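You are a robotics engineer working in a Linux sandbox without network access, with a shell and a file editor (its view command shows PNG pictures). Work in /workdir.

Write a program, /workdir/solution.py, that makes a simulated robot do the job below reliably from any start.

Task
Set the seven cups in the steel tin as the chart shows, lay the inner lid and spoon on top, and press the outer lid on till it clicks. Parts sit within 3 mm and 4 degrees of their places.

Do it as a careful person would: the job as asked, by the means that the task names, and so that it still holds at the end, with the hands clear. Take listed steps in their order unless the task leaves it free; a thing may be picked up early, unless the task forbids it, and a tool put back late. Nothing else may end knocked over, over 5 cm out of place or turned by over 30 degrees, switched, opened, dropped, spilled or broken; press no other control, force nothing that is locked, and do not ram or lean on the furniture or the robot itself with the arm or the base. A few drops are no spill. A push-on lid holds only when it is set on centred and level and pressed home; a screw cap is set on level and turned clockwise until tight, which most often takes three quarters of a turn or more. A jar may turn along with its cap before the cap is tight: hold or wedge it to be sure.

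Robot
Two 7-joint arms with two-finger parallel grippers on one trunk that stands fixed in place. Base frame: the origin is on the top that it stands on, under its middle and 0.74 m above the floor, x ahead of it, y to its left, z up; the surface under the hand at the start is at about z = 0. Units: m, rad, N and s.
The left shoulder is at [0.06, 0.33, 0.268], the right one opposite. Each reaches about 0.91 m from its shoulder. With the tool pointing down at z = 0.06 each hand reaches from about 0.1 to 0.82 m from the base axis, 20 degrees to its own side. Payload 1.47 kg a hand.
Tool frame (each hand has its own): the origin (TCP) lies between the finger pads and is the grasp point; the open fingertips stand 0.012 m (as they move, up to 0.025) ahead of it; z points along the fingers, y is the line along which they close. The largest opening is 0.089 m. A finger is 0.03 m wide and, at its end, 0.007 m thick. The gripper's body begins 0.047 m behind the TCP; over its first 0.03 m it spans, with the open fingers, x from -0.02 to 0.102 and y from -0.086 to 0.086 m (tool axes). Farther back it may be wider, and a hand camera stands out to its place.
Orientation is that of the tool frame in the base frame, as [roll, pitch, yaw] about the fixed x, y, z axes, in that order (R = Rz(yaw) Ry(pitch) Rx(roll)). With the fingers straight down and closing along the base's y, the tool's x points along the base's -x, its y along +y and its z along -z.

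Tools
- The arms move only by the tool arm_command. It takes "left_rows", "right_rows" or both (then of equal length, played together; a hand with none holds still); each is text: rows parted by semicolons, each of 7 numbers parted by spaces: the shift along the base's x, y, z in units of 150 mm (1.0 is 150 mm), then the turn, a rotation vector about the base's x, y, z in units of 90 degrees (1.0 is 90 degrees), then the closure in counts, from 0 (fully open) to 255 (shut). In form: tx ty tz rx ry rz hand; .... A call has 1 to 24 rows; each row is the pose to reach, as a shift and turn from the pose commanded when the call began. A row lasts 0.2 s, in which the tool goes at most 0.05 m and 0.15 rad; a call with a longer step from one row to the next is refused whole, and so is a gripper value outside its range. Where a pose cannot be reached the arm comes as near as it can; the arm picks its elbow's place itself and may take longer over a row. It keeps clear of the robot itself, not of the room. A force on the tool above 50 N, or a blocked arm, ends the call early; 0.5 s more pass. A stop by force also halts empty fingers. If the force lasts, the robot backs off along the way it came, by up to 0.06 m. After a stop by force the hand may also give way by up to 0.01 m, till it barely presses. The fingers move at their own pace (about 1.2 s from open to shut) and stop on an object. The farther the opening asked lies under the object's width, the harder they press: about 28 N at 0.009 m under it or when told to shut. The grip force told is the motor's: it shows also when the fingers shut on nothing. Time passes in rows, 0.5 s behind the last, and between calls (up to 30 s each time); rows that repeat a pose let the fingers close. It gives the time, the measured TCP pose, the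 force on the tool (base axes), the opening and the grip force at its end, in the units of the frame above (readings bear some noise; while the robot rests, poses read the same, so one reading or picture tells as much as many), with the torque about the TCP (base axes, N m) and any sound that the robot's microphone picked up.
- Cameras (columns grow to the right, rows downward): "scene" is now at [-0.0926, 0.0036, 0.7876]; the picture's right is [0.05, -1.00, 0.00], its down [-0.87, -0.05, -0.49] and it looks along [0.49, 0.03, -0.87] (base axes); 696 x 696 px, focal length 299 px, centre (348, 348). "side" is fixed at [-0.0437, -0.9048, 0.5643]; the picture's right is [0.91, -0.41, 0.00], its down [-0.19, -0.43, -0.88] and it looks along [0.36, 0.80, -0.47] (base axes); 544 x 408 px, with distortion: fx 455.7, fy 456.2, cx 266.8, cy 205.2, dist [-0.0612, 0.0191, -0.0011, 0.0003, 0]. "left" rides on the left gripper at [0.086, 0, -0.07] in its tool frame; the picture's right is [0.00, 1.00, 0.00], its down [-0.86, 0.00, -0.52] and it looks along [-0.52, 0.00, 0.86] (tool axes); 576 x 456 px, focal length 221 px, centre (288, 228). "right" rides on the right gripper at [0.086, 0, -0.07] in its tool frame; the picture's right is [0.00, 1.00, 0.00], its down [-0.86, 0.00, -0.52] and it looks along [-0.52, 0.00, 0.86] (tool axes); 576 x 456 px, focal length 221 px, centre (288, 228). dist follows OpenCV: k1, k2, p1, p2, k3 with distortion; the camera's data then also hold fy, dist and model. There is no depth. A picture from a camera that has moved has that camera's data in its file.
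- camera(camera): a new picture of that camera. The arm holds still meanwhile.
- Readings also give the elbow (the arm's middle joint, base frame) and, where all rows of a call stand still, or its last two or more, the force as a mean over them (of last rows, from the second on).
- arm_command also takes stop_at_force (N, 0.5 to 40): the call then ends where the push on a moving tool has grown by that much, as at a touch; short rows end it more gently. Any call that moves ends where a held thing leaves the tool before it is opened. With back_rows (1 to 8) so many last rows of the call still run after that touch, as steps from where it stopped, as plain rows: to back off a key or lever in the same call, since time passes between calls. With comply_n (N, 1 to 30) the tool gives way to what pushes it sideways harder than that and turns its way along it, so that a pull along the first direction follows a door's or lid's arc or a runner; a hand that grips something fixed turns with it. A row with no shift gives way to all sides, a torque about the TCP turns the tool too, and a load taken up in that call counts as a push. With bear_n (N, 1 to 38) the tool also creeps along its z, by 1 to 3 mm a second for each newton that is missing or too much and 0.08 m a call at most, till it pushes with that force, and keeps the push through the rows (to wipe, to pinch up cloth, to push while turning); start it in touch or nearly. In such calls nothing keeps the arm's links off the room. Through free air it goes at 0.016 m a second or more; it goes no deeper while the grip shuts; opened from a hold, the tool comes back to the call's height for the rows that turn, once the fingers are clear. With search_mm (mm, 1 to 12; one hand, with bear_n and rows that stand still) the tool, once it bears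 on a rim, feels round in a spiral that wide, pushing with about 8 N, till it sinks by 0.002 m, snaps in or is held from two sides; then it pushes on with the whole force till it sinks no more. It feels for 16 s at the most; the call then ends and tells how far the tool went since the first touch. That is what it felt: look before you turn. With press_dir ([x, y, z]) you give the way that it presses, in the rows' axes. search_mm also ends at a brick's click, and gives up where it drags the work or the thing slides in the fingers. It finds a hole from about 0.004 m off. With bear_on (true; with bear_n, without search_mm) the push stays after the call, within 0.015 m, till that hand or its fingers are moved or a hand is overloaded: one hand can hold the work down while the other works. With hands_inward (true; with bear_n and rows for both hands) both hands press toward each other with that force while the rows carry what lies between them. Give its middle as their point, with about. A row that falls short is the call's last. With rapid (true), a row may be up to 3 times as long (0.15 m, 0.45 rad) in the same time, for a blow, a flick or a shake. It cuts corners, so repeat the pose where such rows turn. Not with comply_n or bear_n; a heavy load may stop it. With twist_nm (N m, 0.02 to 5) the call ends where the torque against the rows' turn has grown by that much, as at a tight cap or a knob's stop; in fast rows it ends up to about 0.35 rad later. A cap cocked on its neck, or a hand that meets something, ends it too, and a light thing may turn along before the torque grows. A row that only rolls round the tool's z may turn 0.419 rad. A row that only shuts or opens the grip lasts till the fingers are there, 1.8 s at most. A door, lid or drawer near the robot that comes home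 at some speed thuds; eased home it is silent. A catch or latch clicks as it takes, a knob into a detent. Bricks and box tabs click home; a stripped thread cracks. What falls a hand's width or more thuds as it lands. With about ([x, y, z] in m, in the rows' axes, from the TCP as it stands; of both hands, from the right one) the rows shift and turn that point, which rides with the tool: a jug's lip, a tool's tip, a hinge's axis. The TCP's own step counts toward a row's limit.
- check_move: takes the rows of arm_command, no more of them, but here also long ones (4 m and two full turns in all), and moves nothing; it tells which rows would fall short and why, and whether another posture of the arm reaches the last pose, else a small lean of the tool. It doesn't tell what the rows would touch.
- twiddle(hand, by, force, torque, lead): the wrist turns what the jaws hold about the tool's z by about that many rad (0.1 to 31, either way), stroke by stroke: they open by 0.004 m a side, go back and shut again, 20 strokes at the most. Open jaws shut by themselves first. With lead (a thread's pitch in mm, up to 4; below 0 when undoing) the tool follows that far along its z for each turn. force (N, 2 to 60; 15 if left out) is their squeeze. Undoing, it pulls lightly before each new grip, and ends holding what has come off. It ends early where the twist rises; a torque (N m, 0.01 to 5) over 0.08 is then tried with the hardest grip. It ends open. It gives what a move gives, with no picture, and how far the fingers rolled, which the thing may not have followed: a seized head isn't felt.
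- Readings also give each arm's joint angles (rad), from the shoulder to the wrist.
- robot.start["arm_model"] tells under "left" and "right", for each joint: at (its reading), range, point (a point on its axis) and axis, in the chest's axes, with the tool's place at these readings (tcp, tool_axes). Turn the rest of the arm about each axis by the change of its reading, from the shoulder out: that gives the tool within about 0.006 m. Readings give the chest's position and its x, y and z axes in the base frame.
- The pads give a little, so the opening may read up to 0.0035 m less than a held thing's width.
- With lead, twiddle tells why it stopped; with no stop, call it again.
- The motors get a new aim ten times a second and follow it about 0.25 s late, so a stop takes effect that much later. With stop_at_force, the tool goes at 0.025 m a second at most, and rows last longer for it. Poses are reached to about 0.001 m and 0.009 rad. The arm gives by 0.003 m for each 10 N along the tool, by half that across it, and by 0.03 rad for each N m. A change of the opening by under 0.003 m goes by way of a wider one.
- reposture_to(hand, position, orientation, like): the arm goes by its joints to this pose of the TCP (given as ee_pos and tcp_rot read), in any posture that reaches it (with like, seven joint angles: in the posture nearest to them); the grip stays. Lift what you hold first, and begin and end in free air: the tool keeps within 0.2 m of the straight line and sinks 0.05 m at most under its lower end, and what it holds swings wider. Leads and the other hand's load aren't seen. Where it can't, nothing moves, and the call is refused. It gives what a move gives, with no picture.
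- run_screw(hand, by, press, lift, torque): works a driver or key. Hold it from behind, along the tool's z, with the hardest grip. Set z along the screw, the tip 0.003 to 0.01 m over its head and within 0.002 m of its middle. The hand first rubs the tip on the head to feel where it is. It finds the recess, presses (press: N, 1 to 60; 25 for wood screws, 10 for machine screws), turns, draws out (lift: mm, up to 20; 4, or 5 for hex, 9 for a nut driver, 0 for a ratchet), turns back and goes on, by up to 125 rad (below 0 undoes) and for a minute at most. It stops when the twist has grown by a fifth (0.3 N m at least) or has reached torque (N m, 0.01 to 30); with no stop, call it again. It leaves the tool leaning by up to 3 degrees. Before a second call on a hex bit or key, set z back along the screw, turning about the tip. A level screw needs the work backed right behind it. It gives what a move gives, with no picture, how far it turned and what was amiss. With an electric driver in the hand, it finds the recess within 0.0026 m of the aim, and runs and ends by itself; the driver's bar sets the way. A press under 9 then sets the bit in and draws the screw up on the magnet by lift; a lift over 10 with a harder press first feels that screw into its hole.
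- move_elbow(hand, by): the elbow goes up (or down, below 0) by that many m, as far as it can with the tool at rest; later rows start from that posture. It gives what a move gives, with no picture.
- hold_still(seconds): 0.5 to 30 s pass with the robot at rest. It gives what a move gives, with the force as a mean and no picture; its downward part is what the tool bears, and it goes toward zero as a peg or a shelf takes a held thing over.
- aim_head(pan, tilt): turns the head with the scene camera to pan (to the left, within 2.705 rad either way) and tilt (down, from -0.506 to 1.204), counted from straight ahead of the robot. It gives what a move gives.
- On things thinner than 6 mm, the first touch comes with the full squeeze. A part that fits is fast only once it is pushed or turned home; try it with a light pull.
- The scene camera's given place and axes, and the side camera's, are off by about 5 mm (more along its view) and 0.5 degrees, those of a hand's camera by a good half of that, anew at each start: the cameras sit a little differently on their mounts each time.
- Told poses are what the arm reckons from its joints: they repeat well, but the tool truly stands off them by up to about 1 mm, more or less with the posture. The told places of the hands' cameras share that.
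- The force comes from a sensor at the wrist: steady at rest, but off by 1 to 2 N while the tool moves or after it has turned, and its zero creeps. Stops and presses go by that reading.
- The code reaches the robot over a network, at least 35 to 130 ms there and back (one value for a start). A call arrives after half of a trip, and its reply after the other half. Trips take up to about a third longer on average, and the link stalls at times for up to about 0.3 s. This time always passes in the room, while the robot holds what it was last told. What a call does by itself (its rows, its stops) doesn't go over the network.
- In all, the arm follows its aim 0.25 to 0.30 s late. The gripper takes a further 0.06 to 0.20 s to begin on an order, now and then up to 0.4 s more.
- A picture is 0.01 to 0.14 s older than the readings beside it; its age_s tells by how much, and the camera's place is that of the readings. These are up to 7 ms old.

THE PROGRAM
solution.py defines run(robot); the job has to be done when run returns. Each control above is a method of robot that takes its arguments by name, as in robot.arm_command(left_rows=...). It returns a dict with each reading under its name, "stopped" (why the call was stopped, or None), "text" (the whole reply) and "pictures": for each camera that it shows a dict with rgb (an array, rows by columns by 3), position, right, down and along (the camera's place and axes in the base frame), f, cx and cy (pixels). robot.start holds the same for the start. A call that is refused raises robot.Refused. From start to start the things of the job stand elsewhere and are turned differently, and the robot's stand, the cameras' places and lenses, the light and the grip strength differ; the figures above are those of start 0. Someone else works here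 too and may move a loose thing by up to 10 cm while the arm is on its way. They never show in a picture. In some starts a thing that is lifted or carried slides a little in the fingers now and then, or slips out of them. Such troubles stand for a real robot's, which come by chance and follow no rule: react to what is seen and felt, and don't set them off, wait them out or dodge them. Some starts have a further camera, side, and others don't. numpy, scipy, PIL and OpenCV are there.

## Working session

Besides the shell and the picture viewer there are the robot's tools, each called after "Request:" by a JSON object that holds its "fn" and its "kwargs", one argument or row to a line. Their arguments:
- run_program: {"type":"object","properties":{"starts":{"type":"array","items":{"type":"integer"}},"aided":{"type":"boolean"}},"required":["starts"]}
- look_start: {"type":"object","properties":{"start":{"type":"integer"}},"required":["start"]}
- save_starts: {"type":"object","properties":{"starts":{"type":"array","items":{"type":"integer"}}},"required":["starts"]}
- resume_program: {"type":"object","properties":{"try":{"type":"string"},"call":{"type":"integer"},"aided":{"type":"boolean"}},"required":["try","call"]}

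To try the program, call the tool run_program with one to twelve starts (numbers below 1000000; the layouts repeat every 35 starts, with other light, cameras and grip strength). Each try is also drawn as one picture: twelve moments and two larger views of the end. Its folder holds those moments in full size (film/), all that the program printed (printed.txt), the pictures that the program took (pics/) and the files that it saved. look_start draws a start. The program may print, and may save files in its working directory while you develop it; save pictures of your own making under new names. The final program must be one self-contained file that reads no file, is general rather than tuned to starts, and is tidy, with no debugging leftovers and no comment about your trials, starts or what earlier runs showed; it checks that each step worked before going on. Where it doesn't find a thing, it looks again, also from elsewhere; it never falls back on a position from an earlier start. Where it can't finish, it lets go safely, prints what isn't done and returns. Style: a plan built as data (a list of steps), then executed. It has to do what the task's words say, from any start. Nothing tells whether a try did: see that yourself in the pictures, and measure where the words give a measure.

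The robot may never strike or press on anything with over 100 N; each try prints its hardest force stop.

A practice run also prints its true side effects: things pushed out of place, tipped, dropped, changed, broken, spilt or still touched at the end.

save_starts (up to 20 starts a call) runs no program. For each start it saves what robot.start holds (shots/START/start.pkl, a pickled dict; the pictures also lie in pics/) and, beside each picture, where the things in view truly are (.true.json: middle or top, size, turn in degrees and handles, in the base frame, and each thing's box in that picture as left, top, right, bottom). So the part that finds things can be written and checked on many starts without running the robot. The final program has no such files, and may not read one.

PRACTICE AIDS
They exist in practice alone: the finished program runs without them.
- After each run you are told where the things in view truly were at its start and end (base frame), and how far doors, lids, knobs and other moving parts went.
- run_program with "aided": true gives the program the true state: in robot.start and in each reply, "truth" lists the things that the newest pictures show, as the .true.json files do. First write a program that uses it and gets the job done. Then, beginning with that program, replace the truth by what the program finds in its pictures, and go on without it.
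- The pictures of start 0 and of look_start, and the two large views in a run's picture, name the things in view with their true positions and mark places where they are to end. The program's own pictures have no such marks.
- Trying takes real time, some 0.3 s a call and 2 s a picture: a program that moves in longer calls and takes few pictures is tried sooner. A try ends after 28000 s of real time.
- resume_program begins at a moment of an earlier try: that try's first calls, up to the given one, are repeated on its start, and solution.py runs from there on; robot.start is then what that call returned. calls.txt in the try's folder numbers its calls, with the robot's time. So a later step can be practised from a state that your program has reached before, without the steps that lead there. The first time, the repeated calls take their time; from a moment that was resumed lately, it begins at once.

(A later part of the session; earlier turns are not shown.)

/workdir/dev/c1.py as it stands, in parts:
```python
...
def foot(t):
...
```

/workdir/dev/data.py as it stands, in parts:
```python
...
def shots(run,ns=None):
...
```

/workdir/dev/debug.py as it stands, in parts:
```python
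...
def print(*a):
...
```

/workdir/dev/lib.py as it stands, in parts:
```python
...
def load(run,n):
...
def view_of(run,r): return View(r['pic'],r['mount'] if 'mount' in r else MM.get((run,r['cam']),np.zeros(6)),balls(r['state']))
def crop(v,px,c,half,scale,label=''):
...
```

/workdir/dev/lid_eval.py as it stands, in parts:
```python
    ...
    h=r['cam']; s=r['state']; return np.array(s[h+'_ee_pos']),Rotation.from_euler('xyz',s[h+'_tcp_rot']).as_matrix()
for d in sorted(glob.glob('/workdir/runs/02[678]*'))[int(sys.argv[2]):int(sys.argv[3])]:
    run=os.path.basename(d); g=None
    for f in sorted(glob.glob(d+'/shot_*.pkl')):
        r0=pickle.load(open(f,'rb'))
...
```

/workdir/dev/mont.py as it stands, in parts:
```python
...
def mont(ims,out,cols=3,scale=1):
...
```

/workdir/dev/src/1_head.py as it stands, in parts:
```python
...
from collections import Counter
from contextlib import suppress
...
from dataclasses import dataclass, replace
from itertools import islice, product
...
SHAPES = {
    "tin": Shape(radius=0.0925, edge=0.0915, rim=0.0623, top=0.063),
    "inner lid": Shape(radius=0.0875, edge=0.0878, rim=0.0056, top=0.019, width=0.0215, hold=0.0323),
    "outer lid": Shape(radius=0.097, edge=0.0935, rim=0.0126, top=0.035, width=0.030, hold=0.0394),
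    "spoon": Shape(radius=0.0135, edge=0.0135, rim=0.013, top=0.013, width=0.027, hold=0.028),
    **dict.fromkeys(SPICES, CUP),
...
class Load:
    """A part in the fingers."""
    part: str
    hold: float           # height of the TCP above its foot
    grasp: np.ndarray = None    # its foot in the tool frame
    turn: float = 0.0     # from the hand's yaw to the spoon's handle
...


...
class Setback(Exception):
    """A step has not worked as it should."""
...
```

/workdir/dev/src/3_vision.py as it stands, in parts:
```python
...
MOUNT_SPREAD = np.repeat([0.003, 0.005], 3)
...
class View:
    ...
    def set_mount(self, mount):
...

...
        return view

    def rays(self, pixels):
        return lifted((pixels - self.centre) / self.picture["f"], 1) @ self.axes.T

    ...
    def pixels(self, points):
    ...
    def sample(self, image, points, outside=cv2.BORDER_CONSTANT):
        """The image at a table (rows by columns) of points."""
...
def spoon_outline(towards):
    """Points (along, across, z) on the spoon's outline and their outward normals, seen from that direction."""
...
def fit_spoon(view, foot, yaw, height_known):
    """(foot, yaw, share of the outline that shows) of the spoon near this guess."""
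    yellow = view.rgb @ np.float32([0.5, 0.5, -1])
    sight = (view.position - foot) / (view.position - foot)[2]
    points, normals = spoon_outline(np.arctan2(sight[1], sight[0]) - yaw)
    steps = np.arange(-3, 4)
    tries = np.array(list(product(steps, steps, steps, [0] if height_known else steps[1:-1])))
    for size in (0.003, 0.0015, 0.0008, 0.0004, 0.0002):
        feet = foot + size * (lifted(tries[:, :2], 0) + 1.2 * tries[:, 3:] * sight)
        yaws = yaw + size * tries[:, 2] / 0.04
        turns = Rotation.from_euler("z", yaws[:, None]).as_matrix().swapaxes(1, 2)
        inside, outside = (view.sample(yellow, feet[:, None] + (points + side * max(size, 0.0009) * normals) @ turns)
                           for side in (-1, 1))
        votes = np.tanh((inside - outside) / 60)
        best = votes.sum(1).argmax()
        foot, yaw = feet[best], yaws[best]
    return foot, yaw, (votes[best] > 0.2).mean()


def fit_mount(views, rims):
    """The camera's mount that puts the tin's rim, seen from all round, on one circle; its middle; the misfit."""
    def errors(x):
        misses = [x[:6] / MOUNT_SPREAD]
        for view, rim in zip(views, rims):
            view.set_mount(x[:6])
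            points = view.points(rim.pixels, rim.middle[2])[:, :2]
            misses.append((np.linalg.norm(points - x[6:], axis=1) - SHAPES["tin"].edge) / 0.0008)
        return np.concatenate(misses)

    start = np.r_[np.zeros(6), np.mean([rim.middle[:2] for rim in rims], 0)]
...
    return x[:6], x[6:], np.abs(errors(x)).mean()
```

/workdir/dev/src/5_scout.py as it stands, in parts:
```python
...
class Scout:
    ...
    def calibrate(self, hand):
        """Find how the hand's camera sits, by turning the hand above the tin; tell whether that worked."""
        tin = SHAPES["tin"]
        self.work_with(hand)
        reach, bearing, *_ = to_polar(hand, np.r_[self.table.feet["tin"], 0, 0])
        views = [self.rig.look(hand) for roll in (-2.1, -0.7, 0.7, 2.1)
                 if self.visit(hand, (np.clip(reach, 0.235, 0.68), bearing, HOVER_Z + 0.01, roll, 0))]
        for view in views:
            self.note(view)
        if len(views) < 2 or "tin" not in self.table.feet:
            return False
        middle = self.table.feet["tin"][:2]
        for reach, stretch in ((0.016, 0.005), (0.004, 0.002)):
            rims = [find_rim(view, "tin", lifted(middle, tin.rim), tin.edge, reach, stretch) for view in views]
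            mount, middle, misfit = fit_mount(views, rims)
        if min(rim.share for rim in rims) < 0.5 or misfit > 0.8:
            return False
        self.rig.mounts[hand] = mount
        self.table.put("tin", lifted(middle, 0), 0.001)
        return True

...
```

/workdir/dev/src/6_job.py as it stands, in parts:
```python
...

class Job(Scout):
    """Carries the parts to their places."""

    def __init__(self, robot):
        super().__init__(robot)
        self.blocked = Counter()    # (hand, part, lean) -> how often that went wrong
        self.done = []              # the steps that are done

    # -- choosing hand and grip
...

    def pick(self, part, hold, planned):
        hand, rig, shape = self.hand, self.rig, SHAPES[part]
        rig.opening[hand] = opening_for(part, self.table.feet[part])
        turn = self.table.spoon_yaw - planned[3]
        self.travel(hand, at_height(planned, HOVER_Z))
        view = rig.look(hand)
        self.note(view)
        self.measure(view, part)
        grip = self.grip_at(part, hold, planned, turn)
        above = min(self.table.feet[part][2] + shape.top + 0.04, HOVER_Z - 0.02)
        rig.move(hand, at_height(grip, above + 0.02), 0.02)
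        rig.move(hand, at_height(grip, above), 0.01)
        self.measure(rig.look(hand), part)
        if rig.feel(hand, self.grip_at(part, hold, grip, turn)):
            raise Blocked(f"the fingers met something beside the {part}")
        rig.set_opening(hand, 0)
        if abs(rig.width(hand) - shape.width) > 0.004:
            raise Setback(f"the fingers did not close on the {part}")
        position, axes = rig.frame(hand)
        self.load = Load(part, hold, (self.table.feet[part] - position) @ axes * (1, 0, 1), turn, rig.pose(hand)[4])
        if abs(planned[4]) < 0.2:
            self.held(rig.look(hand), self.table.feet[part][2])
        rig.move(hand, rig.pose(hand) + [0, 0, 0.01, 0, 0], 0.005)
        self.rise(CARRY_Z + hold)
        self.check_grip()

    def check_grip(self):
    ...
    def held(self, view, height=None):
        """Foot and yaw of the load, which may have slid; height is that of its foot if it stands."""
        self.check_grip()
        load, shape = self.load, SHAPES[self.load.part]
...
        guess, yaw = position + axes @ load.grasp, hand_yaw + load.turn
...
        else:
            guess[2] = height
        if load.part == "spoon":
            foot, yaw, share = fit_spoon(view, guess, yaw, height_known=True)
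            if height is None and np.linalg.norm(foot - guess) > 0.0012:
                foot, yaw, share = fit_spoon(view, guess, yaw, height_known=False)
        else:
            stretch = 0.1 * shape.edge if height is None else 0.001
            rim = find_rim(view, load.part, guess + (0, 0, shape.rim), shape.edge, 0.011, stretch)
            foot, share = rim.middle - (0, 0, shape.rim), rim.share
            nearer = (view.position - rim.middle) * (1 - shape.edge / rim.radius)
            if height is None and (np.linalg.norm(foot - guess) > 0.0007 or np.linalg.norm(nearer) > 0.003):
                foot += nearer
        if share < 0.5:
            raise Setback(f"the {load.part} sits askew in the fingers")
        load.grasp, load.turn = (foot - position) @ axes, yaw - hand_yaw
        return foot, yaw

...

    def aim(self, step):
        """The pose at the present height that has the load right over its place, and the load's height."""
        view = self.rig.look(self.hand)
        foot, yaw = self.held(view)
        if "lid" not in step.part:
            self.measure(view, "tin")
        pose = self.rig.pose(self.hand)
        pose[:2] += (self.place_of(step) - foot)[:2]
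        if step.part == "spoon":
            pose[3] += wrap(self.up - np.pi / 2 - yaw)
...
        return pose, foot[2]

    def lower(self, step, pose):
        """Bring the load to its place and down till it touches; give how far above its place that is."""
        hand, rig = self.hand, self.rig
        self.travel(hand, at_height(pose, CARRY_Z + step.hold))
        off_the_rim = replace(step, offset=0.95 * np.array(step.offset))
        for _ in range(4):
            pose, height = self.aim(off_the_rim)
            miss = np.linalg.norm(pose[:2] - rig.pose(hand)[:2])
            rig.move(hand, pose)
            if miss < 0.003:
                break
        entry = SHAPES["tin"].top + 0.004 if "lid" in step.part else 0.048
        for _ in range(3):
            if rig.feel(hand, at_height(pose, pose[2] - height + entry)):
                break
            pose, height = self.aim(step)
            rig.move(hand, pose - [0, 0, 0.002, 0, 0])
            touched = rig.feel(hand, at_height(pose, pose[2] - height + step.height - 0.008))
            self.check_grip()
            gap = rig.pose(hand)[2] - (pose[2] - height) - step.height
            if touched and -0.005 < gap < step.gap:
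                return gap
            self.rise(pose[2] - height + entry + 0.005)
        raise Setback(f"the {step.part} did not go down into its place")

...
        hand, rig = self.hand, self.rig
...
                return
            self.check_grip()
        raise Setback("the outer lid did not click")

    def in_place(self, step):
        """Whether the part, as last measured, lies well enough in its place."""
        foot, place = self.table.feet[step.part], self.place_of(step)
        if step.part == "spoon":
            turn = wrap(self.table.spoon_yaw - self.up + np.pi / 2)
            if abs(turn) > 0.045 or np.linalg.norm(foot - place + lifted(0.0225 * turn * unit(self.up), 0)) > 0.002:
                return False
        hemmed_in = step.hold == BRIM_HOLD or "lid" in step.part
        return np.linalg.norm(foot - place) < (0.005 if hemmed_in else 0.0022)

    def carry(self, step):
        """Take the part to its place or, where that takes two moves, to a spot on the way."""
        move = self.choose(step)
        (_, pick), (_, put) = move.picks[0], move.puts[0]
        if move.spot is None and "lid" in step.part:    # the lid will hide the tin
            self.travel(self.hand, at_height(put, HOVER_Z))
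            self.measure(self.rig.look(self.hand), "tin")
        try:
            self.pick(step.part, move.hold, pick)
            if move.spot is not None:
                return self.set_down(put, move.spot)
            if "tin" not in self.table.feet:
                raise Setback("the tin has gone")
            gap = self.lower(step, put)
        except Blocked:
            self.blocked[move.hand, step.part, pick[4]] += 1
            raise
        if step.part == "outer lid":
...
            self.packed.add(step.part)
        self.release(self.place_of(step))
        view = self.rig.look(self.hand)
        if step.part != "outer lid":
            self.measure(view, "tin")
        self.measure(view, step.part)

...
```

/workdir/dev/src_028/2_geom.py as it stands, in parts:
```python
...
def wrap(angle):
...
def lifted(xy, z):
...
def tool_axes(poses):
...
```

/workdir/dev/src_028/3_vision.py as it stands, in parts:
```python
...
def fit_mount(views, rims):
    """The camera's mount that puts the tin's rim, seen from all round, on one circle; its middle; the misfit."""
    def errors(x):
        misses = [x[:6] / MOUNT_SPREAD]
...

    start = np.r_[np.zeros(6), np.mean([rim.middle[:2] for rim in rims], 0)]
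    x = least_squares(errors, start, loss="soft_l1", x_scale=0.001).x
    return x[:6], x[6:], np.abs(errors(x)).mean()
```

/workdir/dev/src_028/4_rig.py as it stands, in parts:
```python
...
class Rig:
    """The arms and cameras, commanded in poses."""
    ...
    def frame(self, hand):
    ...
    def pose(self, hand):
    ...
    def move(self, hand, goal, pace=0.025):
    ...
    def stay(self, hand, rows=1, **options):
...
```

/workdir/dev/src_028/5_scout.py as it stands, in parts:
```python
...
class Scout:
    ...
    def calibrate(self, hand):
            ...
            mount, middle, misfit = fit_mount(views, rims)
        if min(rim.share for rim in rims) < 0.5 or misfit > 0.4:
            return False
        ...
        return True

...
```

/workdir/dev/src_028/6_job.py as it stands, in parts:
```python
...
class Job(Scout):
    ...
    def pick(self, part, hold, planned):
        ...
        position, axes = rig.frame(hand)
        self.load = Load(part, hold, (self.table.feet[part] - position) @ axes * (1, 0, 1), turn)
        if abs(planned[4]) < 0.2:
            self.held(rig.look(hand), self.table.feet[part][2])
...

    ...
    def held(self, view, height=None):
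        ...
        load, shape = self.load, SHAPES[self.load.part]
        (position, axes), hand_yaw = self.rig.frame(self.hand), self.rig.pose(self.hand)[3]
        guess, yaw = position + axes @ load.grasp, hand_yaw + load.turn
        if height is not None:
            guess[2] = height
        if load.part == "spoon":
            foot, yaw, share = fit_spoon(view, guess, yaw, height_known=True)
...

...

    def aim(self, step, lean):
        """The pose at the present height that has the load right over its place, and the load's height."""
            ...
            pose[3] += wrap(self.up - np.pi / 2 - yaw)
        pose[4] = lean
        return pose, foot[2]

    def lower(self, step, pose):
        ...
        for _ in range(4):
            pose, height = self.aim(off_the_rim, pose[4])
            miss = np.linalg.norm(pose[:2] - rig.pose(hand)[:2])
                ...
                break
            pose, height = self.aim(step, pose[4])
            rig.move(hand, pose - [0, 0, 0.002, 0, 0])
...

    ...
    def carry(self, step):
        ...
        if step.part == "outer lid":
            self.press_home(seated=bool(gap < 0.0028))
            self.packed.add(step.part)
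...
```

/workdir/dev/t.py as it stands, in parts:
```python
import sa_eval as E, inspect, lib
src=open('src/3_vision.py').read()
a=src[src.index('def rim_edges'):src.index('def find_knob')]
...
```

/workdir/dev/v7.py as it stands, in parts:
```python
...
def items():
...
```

```bash
cd /workdir/dev; cp -r src src_028; python3 - <<'E'
import re
def sub(f,a,b):
    s=open(f).read(); assert s.count(a)==1,(f,a,s.count(a)); open(f,'w').write(s.replace(a,b))
sub('src/1_head.py','from contextlib import suppress\n','from contextlib import suppress\nfrom copy import copy\n')
sub('src/1_head.py',"""    turn: float = 0.0     # from the hand's yaw to the spoon's handle
""","""    turn: float = 0.0     # from the hand's yaw to the spoon's handle
    lean: float = 0.0     # of the hand, when the part is upright
""")
sub('src/3_vision.py',"""    def rays(self, pixels):
""",'''    def turned(self, rotation, about):
        """The same picture, as though the camera and all that it shows had been turned about a point."""
        view = copy(self)
        view.position, view.axes = about + rotation @ (self.position - about), rotation @ self.axes
        return view

    def rays(self, pixels):
''')
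sub('src/3_vision.py',"""    x = least_squares(errors, start, loss="soft_l1", x_scale=0.001).x
""","""    limits = np.r_[4 * MOUNT_SPREAD, np.inf, np.inf]
    x = least_squares(errors, start, bounds=(-limits, limits), loss="soft_l1", x_scale=0.001).x
""")
sub('src/5_scout.py',"misfit > 0.4:","misfit > 0.8:")
sub('src/6_job.py',"""(1, 0, 1), turn)
""","""(1, 0, 1), turn, rig.pose(hand)[4])
""")
sub('src/6_job.py',"""        (position, axes), hand_yaw = self.rig.frame(self.hand), self.rig.pose(self.hand)[3]
        guess, yaw = position + axes @ load.grasp, hand_yaw + load.turn
        if height is not None:
            guess[2] = height
""","""        upright = np.r_[self.rig.pose(self.hand)[:4], load.lean]
        position, axes, hand_yaw = upright[:3], tool_axes(upright), upright[3]
        guess, yaw = position + axes @ load.grasp, hand_yaw + load.turn
        if height is None:      # the load tips with the hand
            view = view.turned(axes @ self.rig.frame(self.hand)[1].T, position)
        else:
            guess[2] = height
""")
sub('src/6_job.py',"def aim(self, step, lean):","def aim(self, step):")
sub('src/6_job.py',"        pose[4] = lean\n        return pose, foot[2]","        pose[4] = self.load.lean\n        return pose, foot[2]")
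sub('src/6_job.py',"self.aim(off_the_rim, pose[4])","self.aim(off_the_rim)")
sub('src/6_job.py',"self.aim(step, pose[4])","self.aim(step)")
s=open('src/6_job.py').read()
a=s.index('    def press_home'); b=s.index('    def in_place')
s=s[:a]+'''    def press_home(self, gap):
        """Press the outer lid, now this far above its place, till it clicks."""
        hand, rig = self.hand, self.rig
        home = rig.pose(hand)[2] - gap
        for force in (6, 30) * 3:
            on_the_rim = force > 6 and rig.pose(hand)[2] - home > 0.0028
            rig.stay(hand, rows=8, bear_n=force, **({"search_mm": 4} if on_the_rim else {}))
            if any(sound in str(rig.state.get("heard")) for sound in ("snap", "click")):
                return
            self.check_grip()
        raise Setback("the outer lid did not click")

'''+s[b:]
s=s.replace("self.press_home(seated=bool(gap < 0.0028))","self.press_home(gap)")
open('src/6_job.py','w').write(s)
E
cat cal_eval.py; ls -la /tmp/cal.pkl; cat cal_collect.py
cat > held_eval.py <<'E'
import sys,os,glob,pickle
from lib import *
exec(open('src_028/6_job.py').read().replace('class Job(','class OldJob('))
exec(open('src/6_job.py').read())
out=[]
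for d in sorted(glob.glob('/workdir/runs/02[678]*'))[int(sys.argv[1])::2]:
    run=os.path.basename(d); loads=None
    for f in sorted(glob.glob(d+'/shot_*.pkl')):
        r0=pickle.load(open(f,'rb'))
        if not r0['load'] or r0['where'] not in('pick','aim'): continue
        part,hold=r0['load']; r=load(run,int(f[-7:-4])); v=view_of(run,r)
        g=Rig.__new__(Rig); g.state=r['state']; p,A=g.frame(r['cam']); pose=g.pose(r['cam'])
        if r['where']=='pick':
            turn=np.radians(r['T'][part]['yaw'])-pose[3] if part in r['T'] else 0
            loads=[Load(part,hold,(r['feet'][part]-p)@A*(1,0,1),turn,pose[4]) for _ in 'ab']
        if not loads or loads[0].part!=part: continue
        res=[]
        for C,l in zip((OldJob,Job),loads):
            J=C.__new__(C); J.rig=g; J.hand=r['cam']; J.load=l
            try: J.held(v,r['feet'][part][2] if r['where']=='pick' else None); res.append(l.grasp.copy())
            except Setback as e: res.append(np.full(3,np.nan))
        if part in r['T']:
            te=(r['feet']['tin']-r['T']['tin']['foot'])@A if 'tin' in r['T'] and 'tin' in r['feet'] else np.zeros(3)
            out.append((run,r['n'],part,r['where'],*res,(r['T'][part]['foot']-p)@A,te))
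pickle.dump(out,open(f'/tmp/held{sys.argv[1]}.pkl','wb'))
E
(./py held_eval.py 0 & ./py held_eval.py 1; wait) 2>&1 | tail -5
```

```text
from lib import *
D=pickle.load(open('/tmp/cal.pkl','rb'))
class V(View):
    def __init__(s,p): s.picture=p; s.centre=np.array([p['cx'],p['cy']])-.5; s.set_mount(np.zeros(6))
def ev(fit):
    M=[]
    for run,n,cam,ps,rims,mid,q in D:
        vs=[V(p) for p in ps]; m,c,mis=fit(vs,rims); M.append([*m*1000,*(c-mid[:2])*1000,mis])
        if mis>.33 or abs(m).max()>.012:
            print(run,n,cam,len(vs),np.array(M[-1]))
            for v,r,qq in zip(vs,rims,q):
                v.set_mount(m); P=v.points(r.pixels,r.middle[2])[:,:2]
                x=least_squares(lambda x:np.linalg.norm(P-x[:2],axis=1)-x[2],np.r_[c,.09]); print('     ',(x.x-np.r_[c,.0915])*1000,(x.fun.std()*1000).round(2),np.array(qq))
    M=np.array(M); print('mean',M.mean(0),'\nsd',M.std(0),'\nmax',abs(M).max(0),np.percentile(M[:,-1],[10,50,90]))
if __name__=='__main__': ev(fit_mount)
-rw-r--r-- 1 agent agent 805784 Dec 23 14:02 /tmp/cal.pkl
from lib import *
import re
out=[]
for f in sorted(glob.glob('/workdir/runs/0[12]*/log.txt')):
    run=f.split('/')[-2]
    if run[:3] not in('017','020','026','027','028'): continue
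    ns=sorted({int(m[1]) for m in re.finditer(r'#(\d+) mount',open(f).read())})
    for n in ns:
        rs=[r for r in shots(run,range(n-3,n+1)) if r['where'] in('calibrate','<listcomp>')]
        rs=[r for r in rs if r['cam']==rs[-1]['cam']]
        tin=SHAPES['tin']; mid=next(r['T']['tin']['foot'] for r in rs if 'tin' in r['T'])
        vs=[View(r['pic'],np.zeros(6),balls(r['state'])) for r in rs]
        rims=[find_rim(v,'tin',mid+[0,0,tin.rim],tin.edge,.016,.005) for v in vs]
        out.append((run,n,rs[0]['cam'],[{k:x for k,x in r['pic'].items() if k not in('rgb','jpg')} for r in rs],rims,mid,[r['state'][r['cam']+'_joint angles'] for r in rs]))
pickle.dump(out,open('/tmp/cal.pkl','wb')); print(len(out))
```

```bash
cd /workdir/dev; ./py cal_eval.py 2>&1 | tail -30; cat > held_sum.py <<'E'
import pickle,numpy as np
np.set_printoptions(precision=2,suppress=True,linewidth=200)
D=sum((pickle.load(open(f'/tmp/held{k}.pkl','rb')) for k in(0,1)),[])
for name,sel in [('cups',lambda p:p not in('salt','spoon','inner lid','outer lid'))]+[(q,lambda p,q=q:p==q) for q in('salt','spoon','inner lid','outer lid')]:
    R=[d for d in D if sel(d[2]) and d[3]=='aim']
    for k,t in((4,'old'),(5,'new')):
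        e=np.array([d[k]-d[6]-d[7]*(1,1,0) for d in R])*1000; n=np.linalg.norm(e[:,:2],axis=1)
        print(name,t,len(e),'nan',np.isnan(n).sum(),'mean',np.nanmean(e,0),'sd',np.nanstd(e,0),'pct',np.nanpercentile(n,[50,90,99,100]))
    for d,x in zip(R,e):
        if not np.linalg.norm(x[:2])<2.2: print('     ',d[:3],x,(d[4]-d[6]-d[7]*(1,1,0))*1000)
E
./py held_sum.py
```

```text
028_start172 14 right 4 [-2.47  1.37  4.33  6.18 -3.65 -0.75  0.28  0.48  0.35]
      [-0.03  0.37  0.39] 0.18 [-0.11  0.11  1.14  2.23 -0.12  0.87  2.19]
      [0.06 0.01 0.06] 0.16 [-0.33  0.23  1.38  2.22 -0.28  0.9   0.91]
      [ 0.19 -0.13 -0.14] 0.16 [-0.41  0.55  1.54  2.19 -0.65  1.03 -0.22]
      [-0.49 -0.09 -0.34] 0.23 [-0.39  0.85  1.63  2.15 -0.92  1.24 -1.44]
028_start177 10 left 4 [-0.77  0.49  2.15  8.99  1.79  1.12  0.35  0.06  0.33]
      [-0.14 -0.13 -0.17] 0.21 [ 0.75  0.34  0.47  1.89 -0.18  0.96 -1.97]
      [ 0.05 -0.06  0.24] 0.25 [ 0.91  0.32  0.29  1.87 -0.11  0.96 -0.63]
      [-0.26  0.22  0.06] 0.15 [ 1.06  0.31  0.13  1.88 -0.05  0.96  0.74]
      [ 0.33 -0.03 -0.11] 0.14 [ 1.2   0.3  -0.03  1.88  0.01  0.95  2.09]
028_start177 14 right 4 [-0.38  1.64 -1.11  6.87  0.06 -2.22  0.38 -1.55  0.49]
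      [ 0.65 -0.12  0.29] 0.19 [-0.37 -1.03  0.96  2.74  0.82  1.28  1.41]
      [-0.25 -0.16 -0.03] 0.18 [-0.12 -0.79  0.77  2.77  0.6   1.09  0.21]
      [-0.16 -0.31 -0.08] 0.12 [ 0.16 -0.67  0.51  2.8   0.38  0.98 -1.  ]
      [-0.31  0.78 -0.32] 0.21 [ 0.45 -0.61  0.22  2.81  0.15  0.94 -2.23]
028_start177 18 right 4 [-0.22  1.77 -1.04  6.89 -1.06 -1.27  0.25 -1.53  0.55]
      [ 0.78 -0.04  0.44] 0.18 [-0.37 -1.02  0.97  2.74  0.82  1.28  1.42]
      [-0.19 -0.22 -0.1 ] 0.21 [-0.13 -0.81  0.78  2.77  0.61  1.09  0.2 ]
      [-0.23 -0.36 -0.2 ] 0.14 [ 0.16 -0.66  0.51  2.79  0.37  0.98 -1.  ]
      [-0.29  0.74 -0.12] 0.2 [ 0.45 -0.61  0.22  2.81  0.16  0.94 -2.23]
028_start177 22 right 4 [-0.2   1.78 -1.14  7.31 -1.34 -0.67  0.43 -1.55  0.48]
      [ 0.69 -0.04  0.49] 0.2 [-0.37 -1.03  0.97  2.74  0.83  1.28  1.4 ]
      [-0.22 -0.23 -0.1 ] 0.19 [-0.13 -0.8   0.78  2.77  0.6   1.1   0.21]
      [-0.15 -0.23 -0.18] 0.15 [ 0.17 -0.67  0.5   2.8   0.37  0.98 -0.99]
      [-0.22  0.58 -0.17] 0.21 [ 0.44 -0.61  0.23  2.81  0.16  0.94 -2.23]
mean [-0.03  0.82 -0.25  5.   -0.29 -0.18  0.11 -0.15  0.26] 
sd [1.64 1.69 3.5  2.56 2.23 1.22 0.64 0.65 0.05] 
max [ 4.2   5.87  9.1  10.19  7.74  3.63  2.02  1.55  0.55] [0.21 0.24 0.29]
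cups old 493 nan 0 mean [-0.18 -0.   -0.08] sd [0.79 0.6  0.64] pct [0.73 1.39 2.52 8.1 ]
cups new 493 nan 1 mean [-0.14 -0.   -0.08] sd [0.66 0.61 0.43] pct [0.7  1.32 2.17 3.65]
      ('026_start153', 58, 'cardamom') [-2.81  0.47  0.1 ] [-2.93  0.43  0.1 ]
      ('026_start157', 31, 'cumin') [ 0.09  3.65 -0.31] [ 0.1   3.79 -0.31]
      ('026_start157', 42, 'cumin') [ 0.71 -2.47  0.44] [ 0.88 -2.55  0.34]
      ('026_start157', 49, 'cumin') [-0.2   2.77  0.2 ] [-0.2   2.78  0.2 ]
      ('027_start165', 19, 'turmeric') [nan nan nan] [  8.1    0.05 -10.  ]
      ('027_start169', 37, 'cumin') [-2.2  -0.09  0.5 ] [-1.18 -0.08 -0.31]
salt old 85 nan 0 mean [-0.33  0.05  0.21] sd [1.01 0.5  0.68] pct [0.74 1.86 3.27 3.43]
salt new 85 nan 0 mean [-0.17  0.06  0.09] sd [0.89 0.51 0.54] pct [0.73 1.57 2.69 3.07]
      ('027_start163', 47, 'salt') [-2.97  0.76  1.39] [-3.16  0.69  1.49]
      ('027_start163', 48, 'salt') [-2.11  0.75  0.79] [-2.29  0.67  0.89]
      ('027_start165', 54, 'salt') [-2.46 -0.89  0.52] [-2.48 -0.81  0.52]
      ('028_start173', 59, 'salt') [-2.48 -0.3   1.75] [-2.54 -0.13  1.79]
spoon old 90 nan 0 mean [-0.82  0.39 -0.12] sd [0.82 0.51 0.54] pct [1.05 1.72 3.76 5.46]
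spoon new 90 nan 0 mean [-0.92  0.4  -0.03] sd [1.01 0.51 0.66] pct [1.12 1.75 6.09 6.24]
      ('028_start176', 81, 'spoon') [-6.23  0.32  3.67] [-1.14  0.44 -0.3 ]
      ('028_start176', 82, 'spoon') [-6.06 -0.4   3.47] [-1.15 -0.37 -0.5 ]
      ('027_start167', 76, 'spoon') [-2.56  0.19 -0.49] [-1.78  0.17 -1.19]
      ('027_start167', 77, 'spoon') [-2.79  0.44  0.51] [-5.44  0.53  2.44]
inner lid old 67 nan 0 mean [-0.62  0.27 -0.78] sd [0.5  0.52 0.52] pct [0.85 1.42 2.04 2.06]
inner lid new 67 nan 0 mean [-0.59  0.24 -0.73] sd [0.48 0.47 0.49] pct [0.82 1.3  1.93 2.15]
outer lid old 71 nan 0 mean [-0.04  0.23 -0.81] sd [0.84 0.75 0.51] pct [0.9  1.87 2.59 3.14]
outer lid new 71 nan 0 mean [-0.13  0.23 -0.75] sd [0.64 0.62 0.51] pct [0.76 1.5  1.87 1.91]
```

```bash
cd /workdir/dev; grep -A32 -m1 "move spoon" ../runs/028_start176/log.txt | cut -c1-150; grep "#1[789] \|#2[01] " ../runs/027_start165/log.txt | cut -c1-150;  grep "#7[4-8] " ../runs/027_start167/log.txt | cut -c1-150; cat > t.py <<'E'
from lib import *
ims=[]
for run,ns in(('028_start176',(80,81,82)),('027_start167',(75,76,77)),('027_start165',(18,19,20))):
    for r in shots(run,ns):
        v=view_of(run,r); ims.append(crop(v,[],(288,240),80,2.5,f"{run[-3:]} {r['n']} {r['where']}"))
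mont(ims,'../view/a.png',3)
E
./py t.py
```

```text
540 #73 move spoon left cost 3.0 lean 0.0 
547 #74   measure spoon share 1.0 err [-1.4 -0.2  0. ]
547 #74 spoon: the spoon needs another grip where it stands
552 #76 move spoon left cost 3.3 lean 0.0 
556 #77   measure spoon share 1.0 err [-1.2 -0.2  0. ]
560 #78   measure spoon share 1.0 err [-0.3 -0.4  0. ]
566 #79   held spoon share 1.0 change [-0.1 -0.4  0. ]  err (array([-0.3, -0.8,  0. ]), 0)
573 #80   held spoon share 0.7 change [0.6 0.6 0. ]  err (array([-1.4, -0.6,  0.3]), 0)
573 #80   measure tin share 0.75 err [-0.4 -0.6  0. ]
575 #81   held spoon share 0.72 change [-0.9  0.2  0. ]  err (array([-1.3,  0.2,  0.3]), 0)
575 #81   measure tin share 0.79 err [-0.7 -0.2  0. ]
580 #82   held spoon share 0.59 change [-0.4 -0.4  0. ]  err (array([-0.9,  1. ,  0.5]), 1)
580 #82   measure tin share 0.93 err [-0.9  0.3  0. ]
583 #82   touch at -0.1 stopped in row 3 (left hand): the force on the too
588 #83   measure tin share 0.98 err [-0.8 -0.5  0. ]
588 #83   measure spoon share 0.91 err [-1.6  0.5  0. ]
588 #83 result spoon OFF [0. 0.] true [ 0.8 -1. ]
588 #83 move spoon left cost 3.2 lean 0.0 
592 #84   measure spoon share 0.88 err [-1.8  0.5  0. ]
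596 #85   measure spoon share 0.72 err [-1.4  0.8  0. ]
601 #86   held spoon share 0.7 change [-0.1  0.2  0. ]  err (array([-1.1, -0. ,  0. ]), 0)
605 #87   held spoon share 0.72 change [-0.4 -0.2 -0. ]  err (array([-1.2,  1.2,  0.2]), 0)
605 #87   measure tin share 0.74 err [-0.4 -0.1  0. ]
607 #88   held spoon share 0.72 change [ 0.5  0.3 -0. ]  err (array([-2.1,  1. ,  0.2]), 0)
607 #88   measure tin share 0.8 err [-0.5 -0.1  0. ]
612 #89   held spoon share 0.58 change [-0.7 -0.2 -0. ]  err (array([-0.9,  0.9, -0.1]), 0)
612 #89   measure tin share 0.88 err [-0.5 -0.   0. ]
615 #89   touch at -0.1 stopped in row 3 (left hand): the force on the too
620 #90   measure tin share 0.99 err [-0.5 -0.4  0. ]
620 #90   measure spoon share 0.76 err [-1.5  0.1  0. ]
620 #90 result spoon OFF [ 0.8 -1.5] true [ 1.8 -2. ]
620 #90 move spoon left cost 2.9 lean 0.0 
624 #91   measure spoon share 1.0 err [-1.7  0.5  0. ]
125 #17   measure turmeric share 0.97 err [ 0.4 -0.4  0. ]
132 #18   held turmeric share 1.37 change [-0.7  0.8 -0. ]  err (array([-0.5, -0.3,  0. ]), 0)
138 #19   held turmeric share 0.42 change [0. 0. 0.]  err None
138 #19 turmeric: the turmeric sits askew in the fingers
147 #19   touch at 20.8 stopped in row 14 (right hand): the force on the t
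456 #74   measure spoon share 1.0 err [1.5 0.6 0. ]
461 #75   held spoon share 1.0 change [-0.   0.2 -0. ]  err (array([1.5, 0.5, 0. ]), 0)
469 #76   held spoon share 0.74 change [-4.7 -0.2  2.4] SLID err (array([-1.9,  3.7, -1.2]), 1)
469 #76   measure tin share 0.73 err [ 0.5 -0.1  0. ]
471 #77   held spoon share 0.76 change [0.7 0.  0.2]  err (array([-2.3,  4.3, -2.5]), 0)
471 #77   measure tin share 0.74 err [0.2 0.  0. ]
475 #78   held spoon share 0.76 change [ 4.7  0.1 -3.6] SLID err (array([ 0.5, -0.7,  1.8]), 1)
475 #78   measure tin share 0.76 err [ 0.2 -0.1  0. ]
477 #78   touch at 1.0 stopped in row 4 (left hand): the force on the too
```

View /workdir/view/a.png

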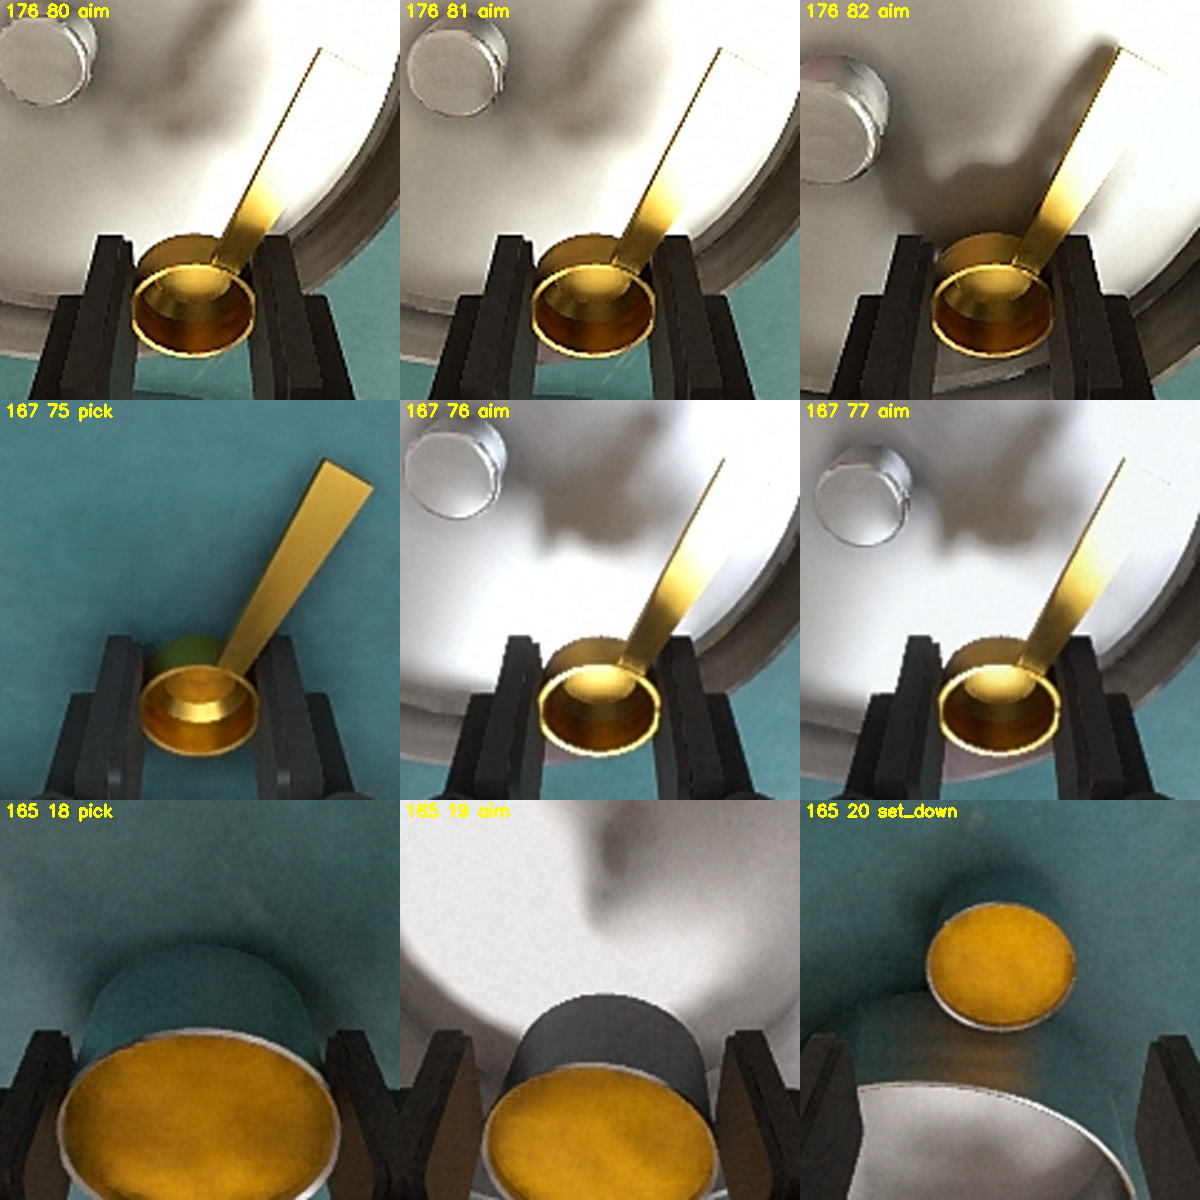

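```bash
cd /workdir/dev; cat > sp_collect.py <<'E'
from lib import *
import os,re
out=[]
for d in sorted(glob.glob('/workdir/runs/02[0678]*')):
    run=os.path.basename(d)
    if not os.path.exists(d+'/log.txt'): continue
    ns={int(m[1]):m[2] for m in re.finditer(r'#(\d+) +(held|measure) spoon',open(d+'/log.txt').read())}
    for r in shots(run,ns):
        if 'spoon' not in r['T']: continue
        p={k:x for k,x in r['pic'].items() if k!='rgb'}
        if 'jpg' not in p: p['jpg']=cv2.imencode('.jpg',r['pic']['rgb'],[1,97])[1]
        out.append(dict(run=run,n=r['n'],kind=ns[r['n']],where=r['where'],pic=p,mount=r['mount'],T=r['T']['spoon'],state=r['state'],cam=r['cam']))
pickle.dump(out,open('/tmp/spoon.pkl','wb')); print(len(out))
E
time ./py sp_collect.py
cat > sp_eval2.py <<'E'
from lib import *
D=pickle.load(open('/tmp/spoon.pkl','rb'))
class V(View):
    def __init__(s,r):
        s.picture=p=r['pic']; s.centre=np.array([p['cx'],p['cy']])-.5; s.set_mount(r['mount']); s.rgb=cv2.imdecode(p['jpg'],1).astype('f4')
def ev(fit,known=True,sel=lambda r:True,show=True):
    R=[]; rng=np.random.default_rng(0)
    for r in D:
        if not sel(r): continue
        T=r['T']; f,y,s=fit(V(r),T['foot']+[*rng.normal(0,.001,2),0],np.radians(T['yaw'])+rng.normal(0,.03),known)
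        e=[*(f-T['foot'])*1000,np.degrees(wrap(y-np.radians(T['yaw']))),s,T['foot'][2]>.02]; R.append(e)
        if show and (abs(e[3])>1.8 or np.linalg.norm(e[:3])>2.6 or s<.7): print('  ',r['run'],r['n'],r['kind'],np.array(e[:5]))
    R=np.array(R)
    for k in(0,1):
        Q=R[R[:,5]==k]
        if len(Q): print('up' if k else 'mat',len(Q),'mean',Q[:,:5].mean(0),'sd',Q[:,:4].std(0),'max',abs(Q[:,:4]).max(0),'minshare',Q[:,4].min().round(2))
if __name__=='__main__': ev(fit_spoon)
E
time ./py sp_eval2.py
```

```text
302
   026_start149 98 held [ 1.17 -1.18  0.   -0.03  0.51]
   027_start168 94 held [-0.82  0.23  0.    1.84  0.77]
   028_start176 89 held [-1.03  0.82  0.   11.19  0.58]
mat 150 mean [-0.16  0.1   0.    0.04  0.99] sd [0.8  0.62 0.   0.48] max [2.48 1.54 0.   1.51] minshare 0.51
up 152 mean [-0.42  0.6   0.    0.35  0.97] sd [0.71 0.71 0.   1.03] max [ 2.25  2.34  0.   11.19] minshare 0.58
real	0m1.128s
user	0m0.904s
sys	0m0.184s

real	0m3.717s
user	0m3.656s
sys	0m0.060s
```

```bash
cd /workdir/dev; cat > t.py <<'E'
from lib import *
ims=[]
for run,ns in(('028_start176',(83,84,85,86,89,90,91)),('026_start149',(98,)),('027_start168',(94,))):
    for r in shots(run,ns):
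        v=view_of(run,r); T=r['T']['spoon']; f,y,s=fit_spoon(v,T['foot'],np.radians(T['yaw']),True)
        sight=v.position-f; P,_=spoon_outline(np.arctan2(sight[1],sight[0])-y); P=f+P@Rotation.from_euler('z',y).as_matrix().T
        ims.append(crop(v,v.pixels(P),v.pixels(P).mean(0),66,3,f"{run[-3:]} {r['n']} {np.degrees(wrap(y-np.radians(T['yaw']))):.1f} {s:.2f}"))
mont(ims,'../view/a.png',3)
E
./py t.py; grep "spoon" ../runs/028_start176/log.txt | tail -12 | cut -c1-140
```

```text
607 #88   held spoon share 0.72 change [ 0.5  0.3 -0. ]  err (array([-2.1,  1. ,  0.2]), 0)
612 #89   held spoon share 0.58 change [-0.7 -0.2 -0. ]  err (array([-0.9,  0.9, -0.1]), 0)
620 #90   measure spoon share 0.76 err [-1.5  0.1  0. ]
620 #90 result spoon OFF [ 0.8 -1.5] true [ 1.8 -2. ]
620 #90 move spoon left cost 2.9 lean 0.0 
624 #91   measure spoon share 1.0 err [-1.7  0.5  0. ]
628 #92   measure spoon share 1.0 err [-1.3  1.1  0. ]
633 #93   held spoon share 1.0 change [-0.2  0.4  0. ]  err (array([-0.5,  1.2,  0. ]), 0)
637 #94   held spoon share 0.98 change [ 0.  -0.2  0. ]  err (array([-1.7,  1. , -0.2]), 0)
642 #95   held spoon share 1.0 change [-0.2 -0.3  0. ]  err (array([-0.4,  1. ,  0.2]), 0)
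649 #96   measure spoon share 1.0 err [-1.   0.6  0. ]
649 #96 result spoon OK [-0.4 -0.4] true [-0.2 -1.5]
```

View /workdir/view/a.png

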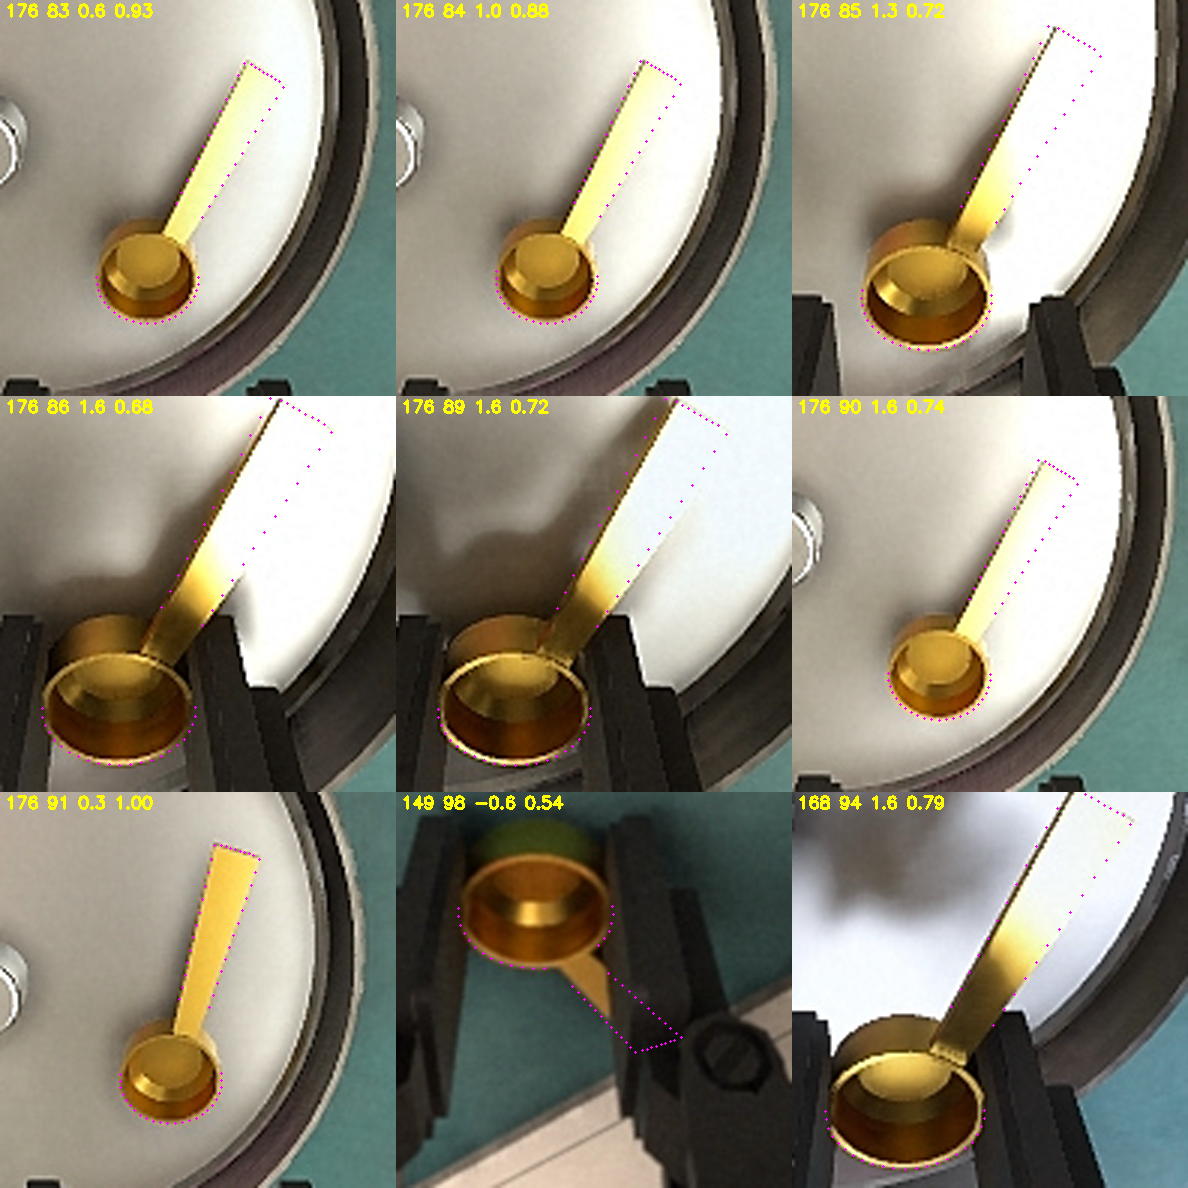

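```bash
cd /workdir/dev; python3 - <<'E'
def sub(f,a,b):
    s=open(f).read(); assert s.count(a)==1,(f,a,s.count(a)); open(f,'w').write(s.replace(a,b))
s=open('src/3_vision.py').read()
a=s.index('    for size in (0.003, 0.0015, 0.0008'); b=s.index('def fit_mount')
s=s[:a]+'''
    def refined(foot, yaw, sizes):
        for size in sizes:
            feet = foot + size * (lifted(tries[:, :2], 0) + 1.2 * tries[:, 3:] * sight)
            yaws = yaw + size * tries[:, 2] / 0.04
            turns = Rotation.from_euler("z", yaws[:, None]).as_matrix().swapaxes(1, 2)
            inside, outside = (view.sample(yellow, feet[:, None] + (points + out * normals) @ turns)
                               for out in np.array([-1, 1]) * max(size, 0.0009))
            votes = np.tanh((inside - outside) / 60)
            best = votes.sum(1).argmax()
            foot, yaw = feet[best], yaws[best]
        return foot, yaw, votes[best]

    # Glare can whiten the handle and lead the coarse steps astray, so the fine ones also run alone.
    fits = [refined(foot, yaw, (*coarse, 0.0008, 0.0004, 0.0002)) for coarse in ((), (0.003, 0.0015))]
    foot, yaw, votes = max(fits, key=lambda fit: fit[2].sum())
    return foot, yaw, (votes > 0.2).mean()


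'''+s[b:]
open('src/3_vision.py','w').write(s)
sub('src/6_job.py',"""    def pick(self, part, hold, planned):
        hand, rig, shape = self.hand, self.rig, SHAPES[part]
""","""    def pick(self, part, move):
        hand, rig, shape = self.hand, self.rig, SHAPES[part]
        hold, (_, planned) = move.hold, move.picks[0]
""")
sub('src/6_job.py',"        if abs(planned[4]) < 0.2:\n","        if move.spot is None:\n")
sub('src/6_job.py',"self.pick(step.part, move.hold, pick)","self.pick(step.part, move)")
E
./py sp_eval2.py; sed -i "s/if not r0\['load'\] or r0\['where'\] not in('pick','aim'): continue/if not r0['load'] or r0['where'] not in('pick','aim') or (len(sys.argv)>2 and r0['load'][0] not in sys.argv[2:]): continue/" held_eval.py; time (./py held_eval.py 0 spoon salt & ./py held_eval.py 1 spoon salt; wait); sed -i 's/^    for k,t in/    if not R: continue\n    for k,t in/' held_sum.py; ./py held_sum.py
```

```text
   026_start149 98 held [ 1.27 -1.08  0.   -0.32  0.51]
   027_start167 76 held [-1.12  2.43  0.    1.81  0.75]
   027_start168 93 held [-0.36  1.08  0.    1.9   0.78]
   027_start168 94 held [-0.82  0.23  0.    1.84  0.77]
   028_start176 88 held [-2.25  1.36  0.    1.51  0.72]
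mat 150 mean [-0.16  0.1   0.    0.04  0.99] sd [0.79 0.62 0.   0.47] max [2.48 1.57 0.   1.37] minshare 0.51
up 152 mean [-0.41  0.6   0.    0.29  0.97] sd [0.71 0.71 0.   0.53] max [2.25 2.43 0.   1.9 ] minshare 0.7
salt old 85 nan 0 mean [-0.33  0.05  0.21] sd [1.01 0.5  0.68] pct [0.74 1.86 3.27 3.43]
salt new 85 nan 0 mean [-0.17  0.06  0.09] sd [0.89 0.51 0.54] pct [0.73 1.57 2.69 3.07]
      ('027_start163', 47, 'salt') [-2.97  0.76  1.39] [-3.16  0.69  1.49]
      ('027_start163', 48, 'salt') [-2.11  0.75  0.79] [-2.29  0.67  0.89]
      ('027_start165', 54, 'salt') [-2.46 -0.89  0.52] [-2.48 -0.81  0.52]
      ('028_start173', 59, 'salt') [-2.48 -0.3   1.75] [-2.54 -0.13  1.79]
spoon old 90 nan 0 mean [-0.76  0.4  -0.17] sd [0.6  0.5  0.46] pct [1.06 1.69 2.06 2.08]
spoon new 90 nan 0 mean [-0.79  0.4  -0.15] sd [0.64 0.5  0.45] pct [1.04 1.69 2.59 2.74]
      ('027_start167', 76, 'spoon') [-2.56  0.19 -0.49] [-1.78  0.17 -1.19]
      ('027_start167', 77, 'spoon') [-2.7   0.48  0.51] [-0.67  0.57 -1.38]
real	0m7.388s
user	0m14.187s
sys	0m0.284s
```

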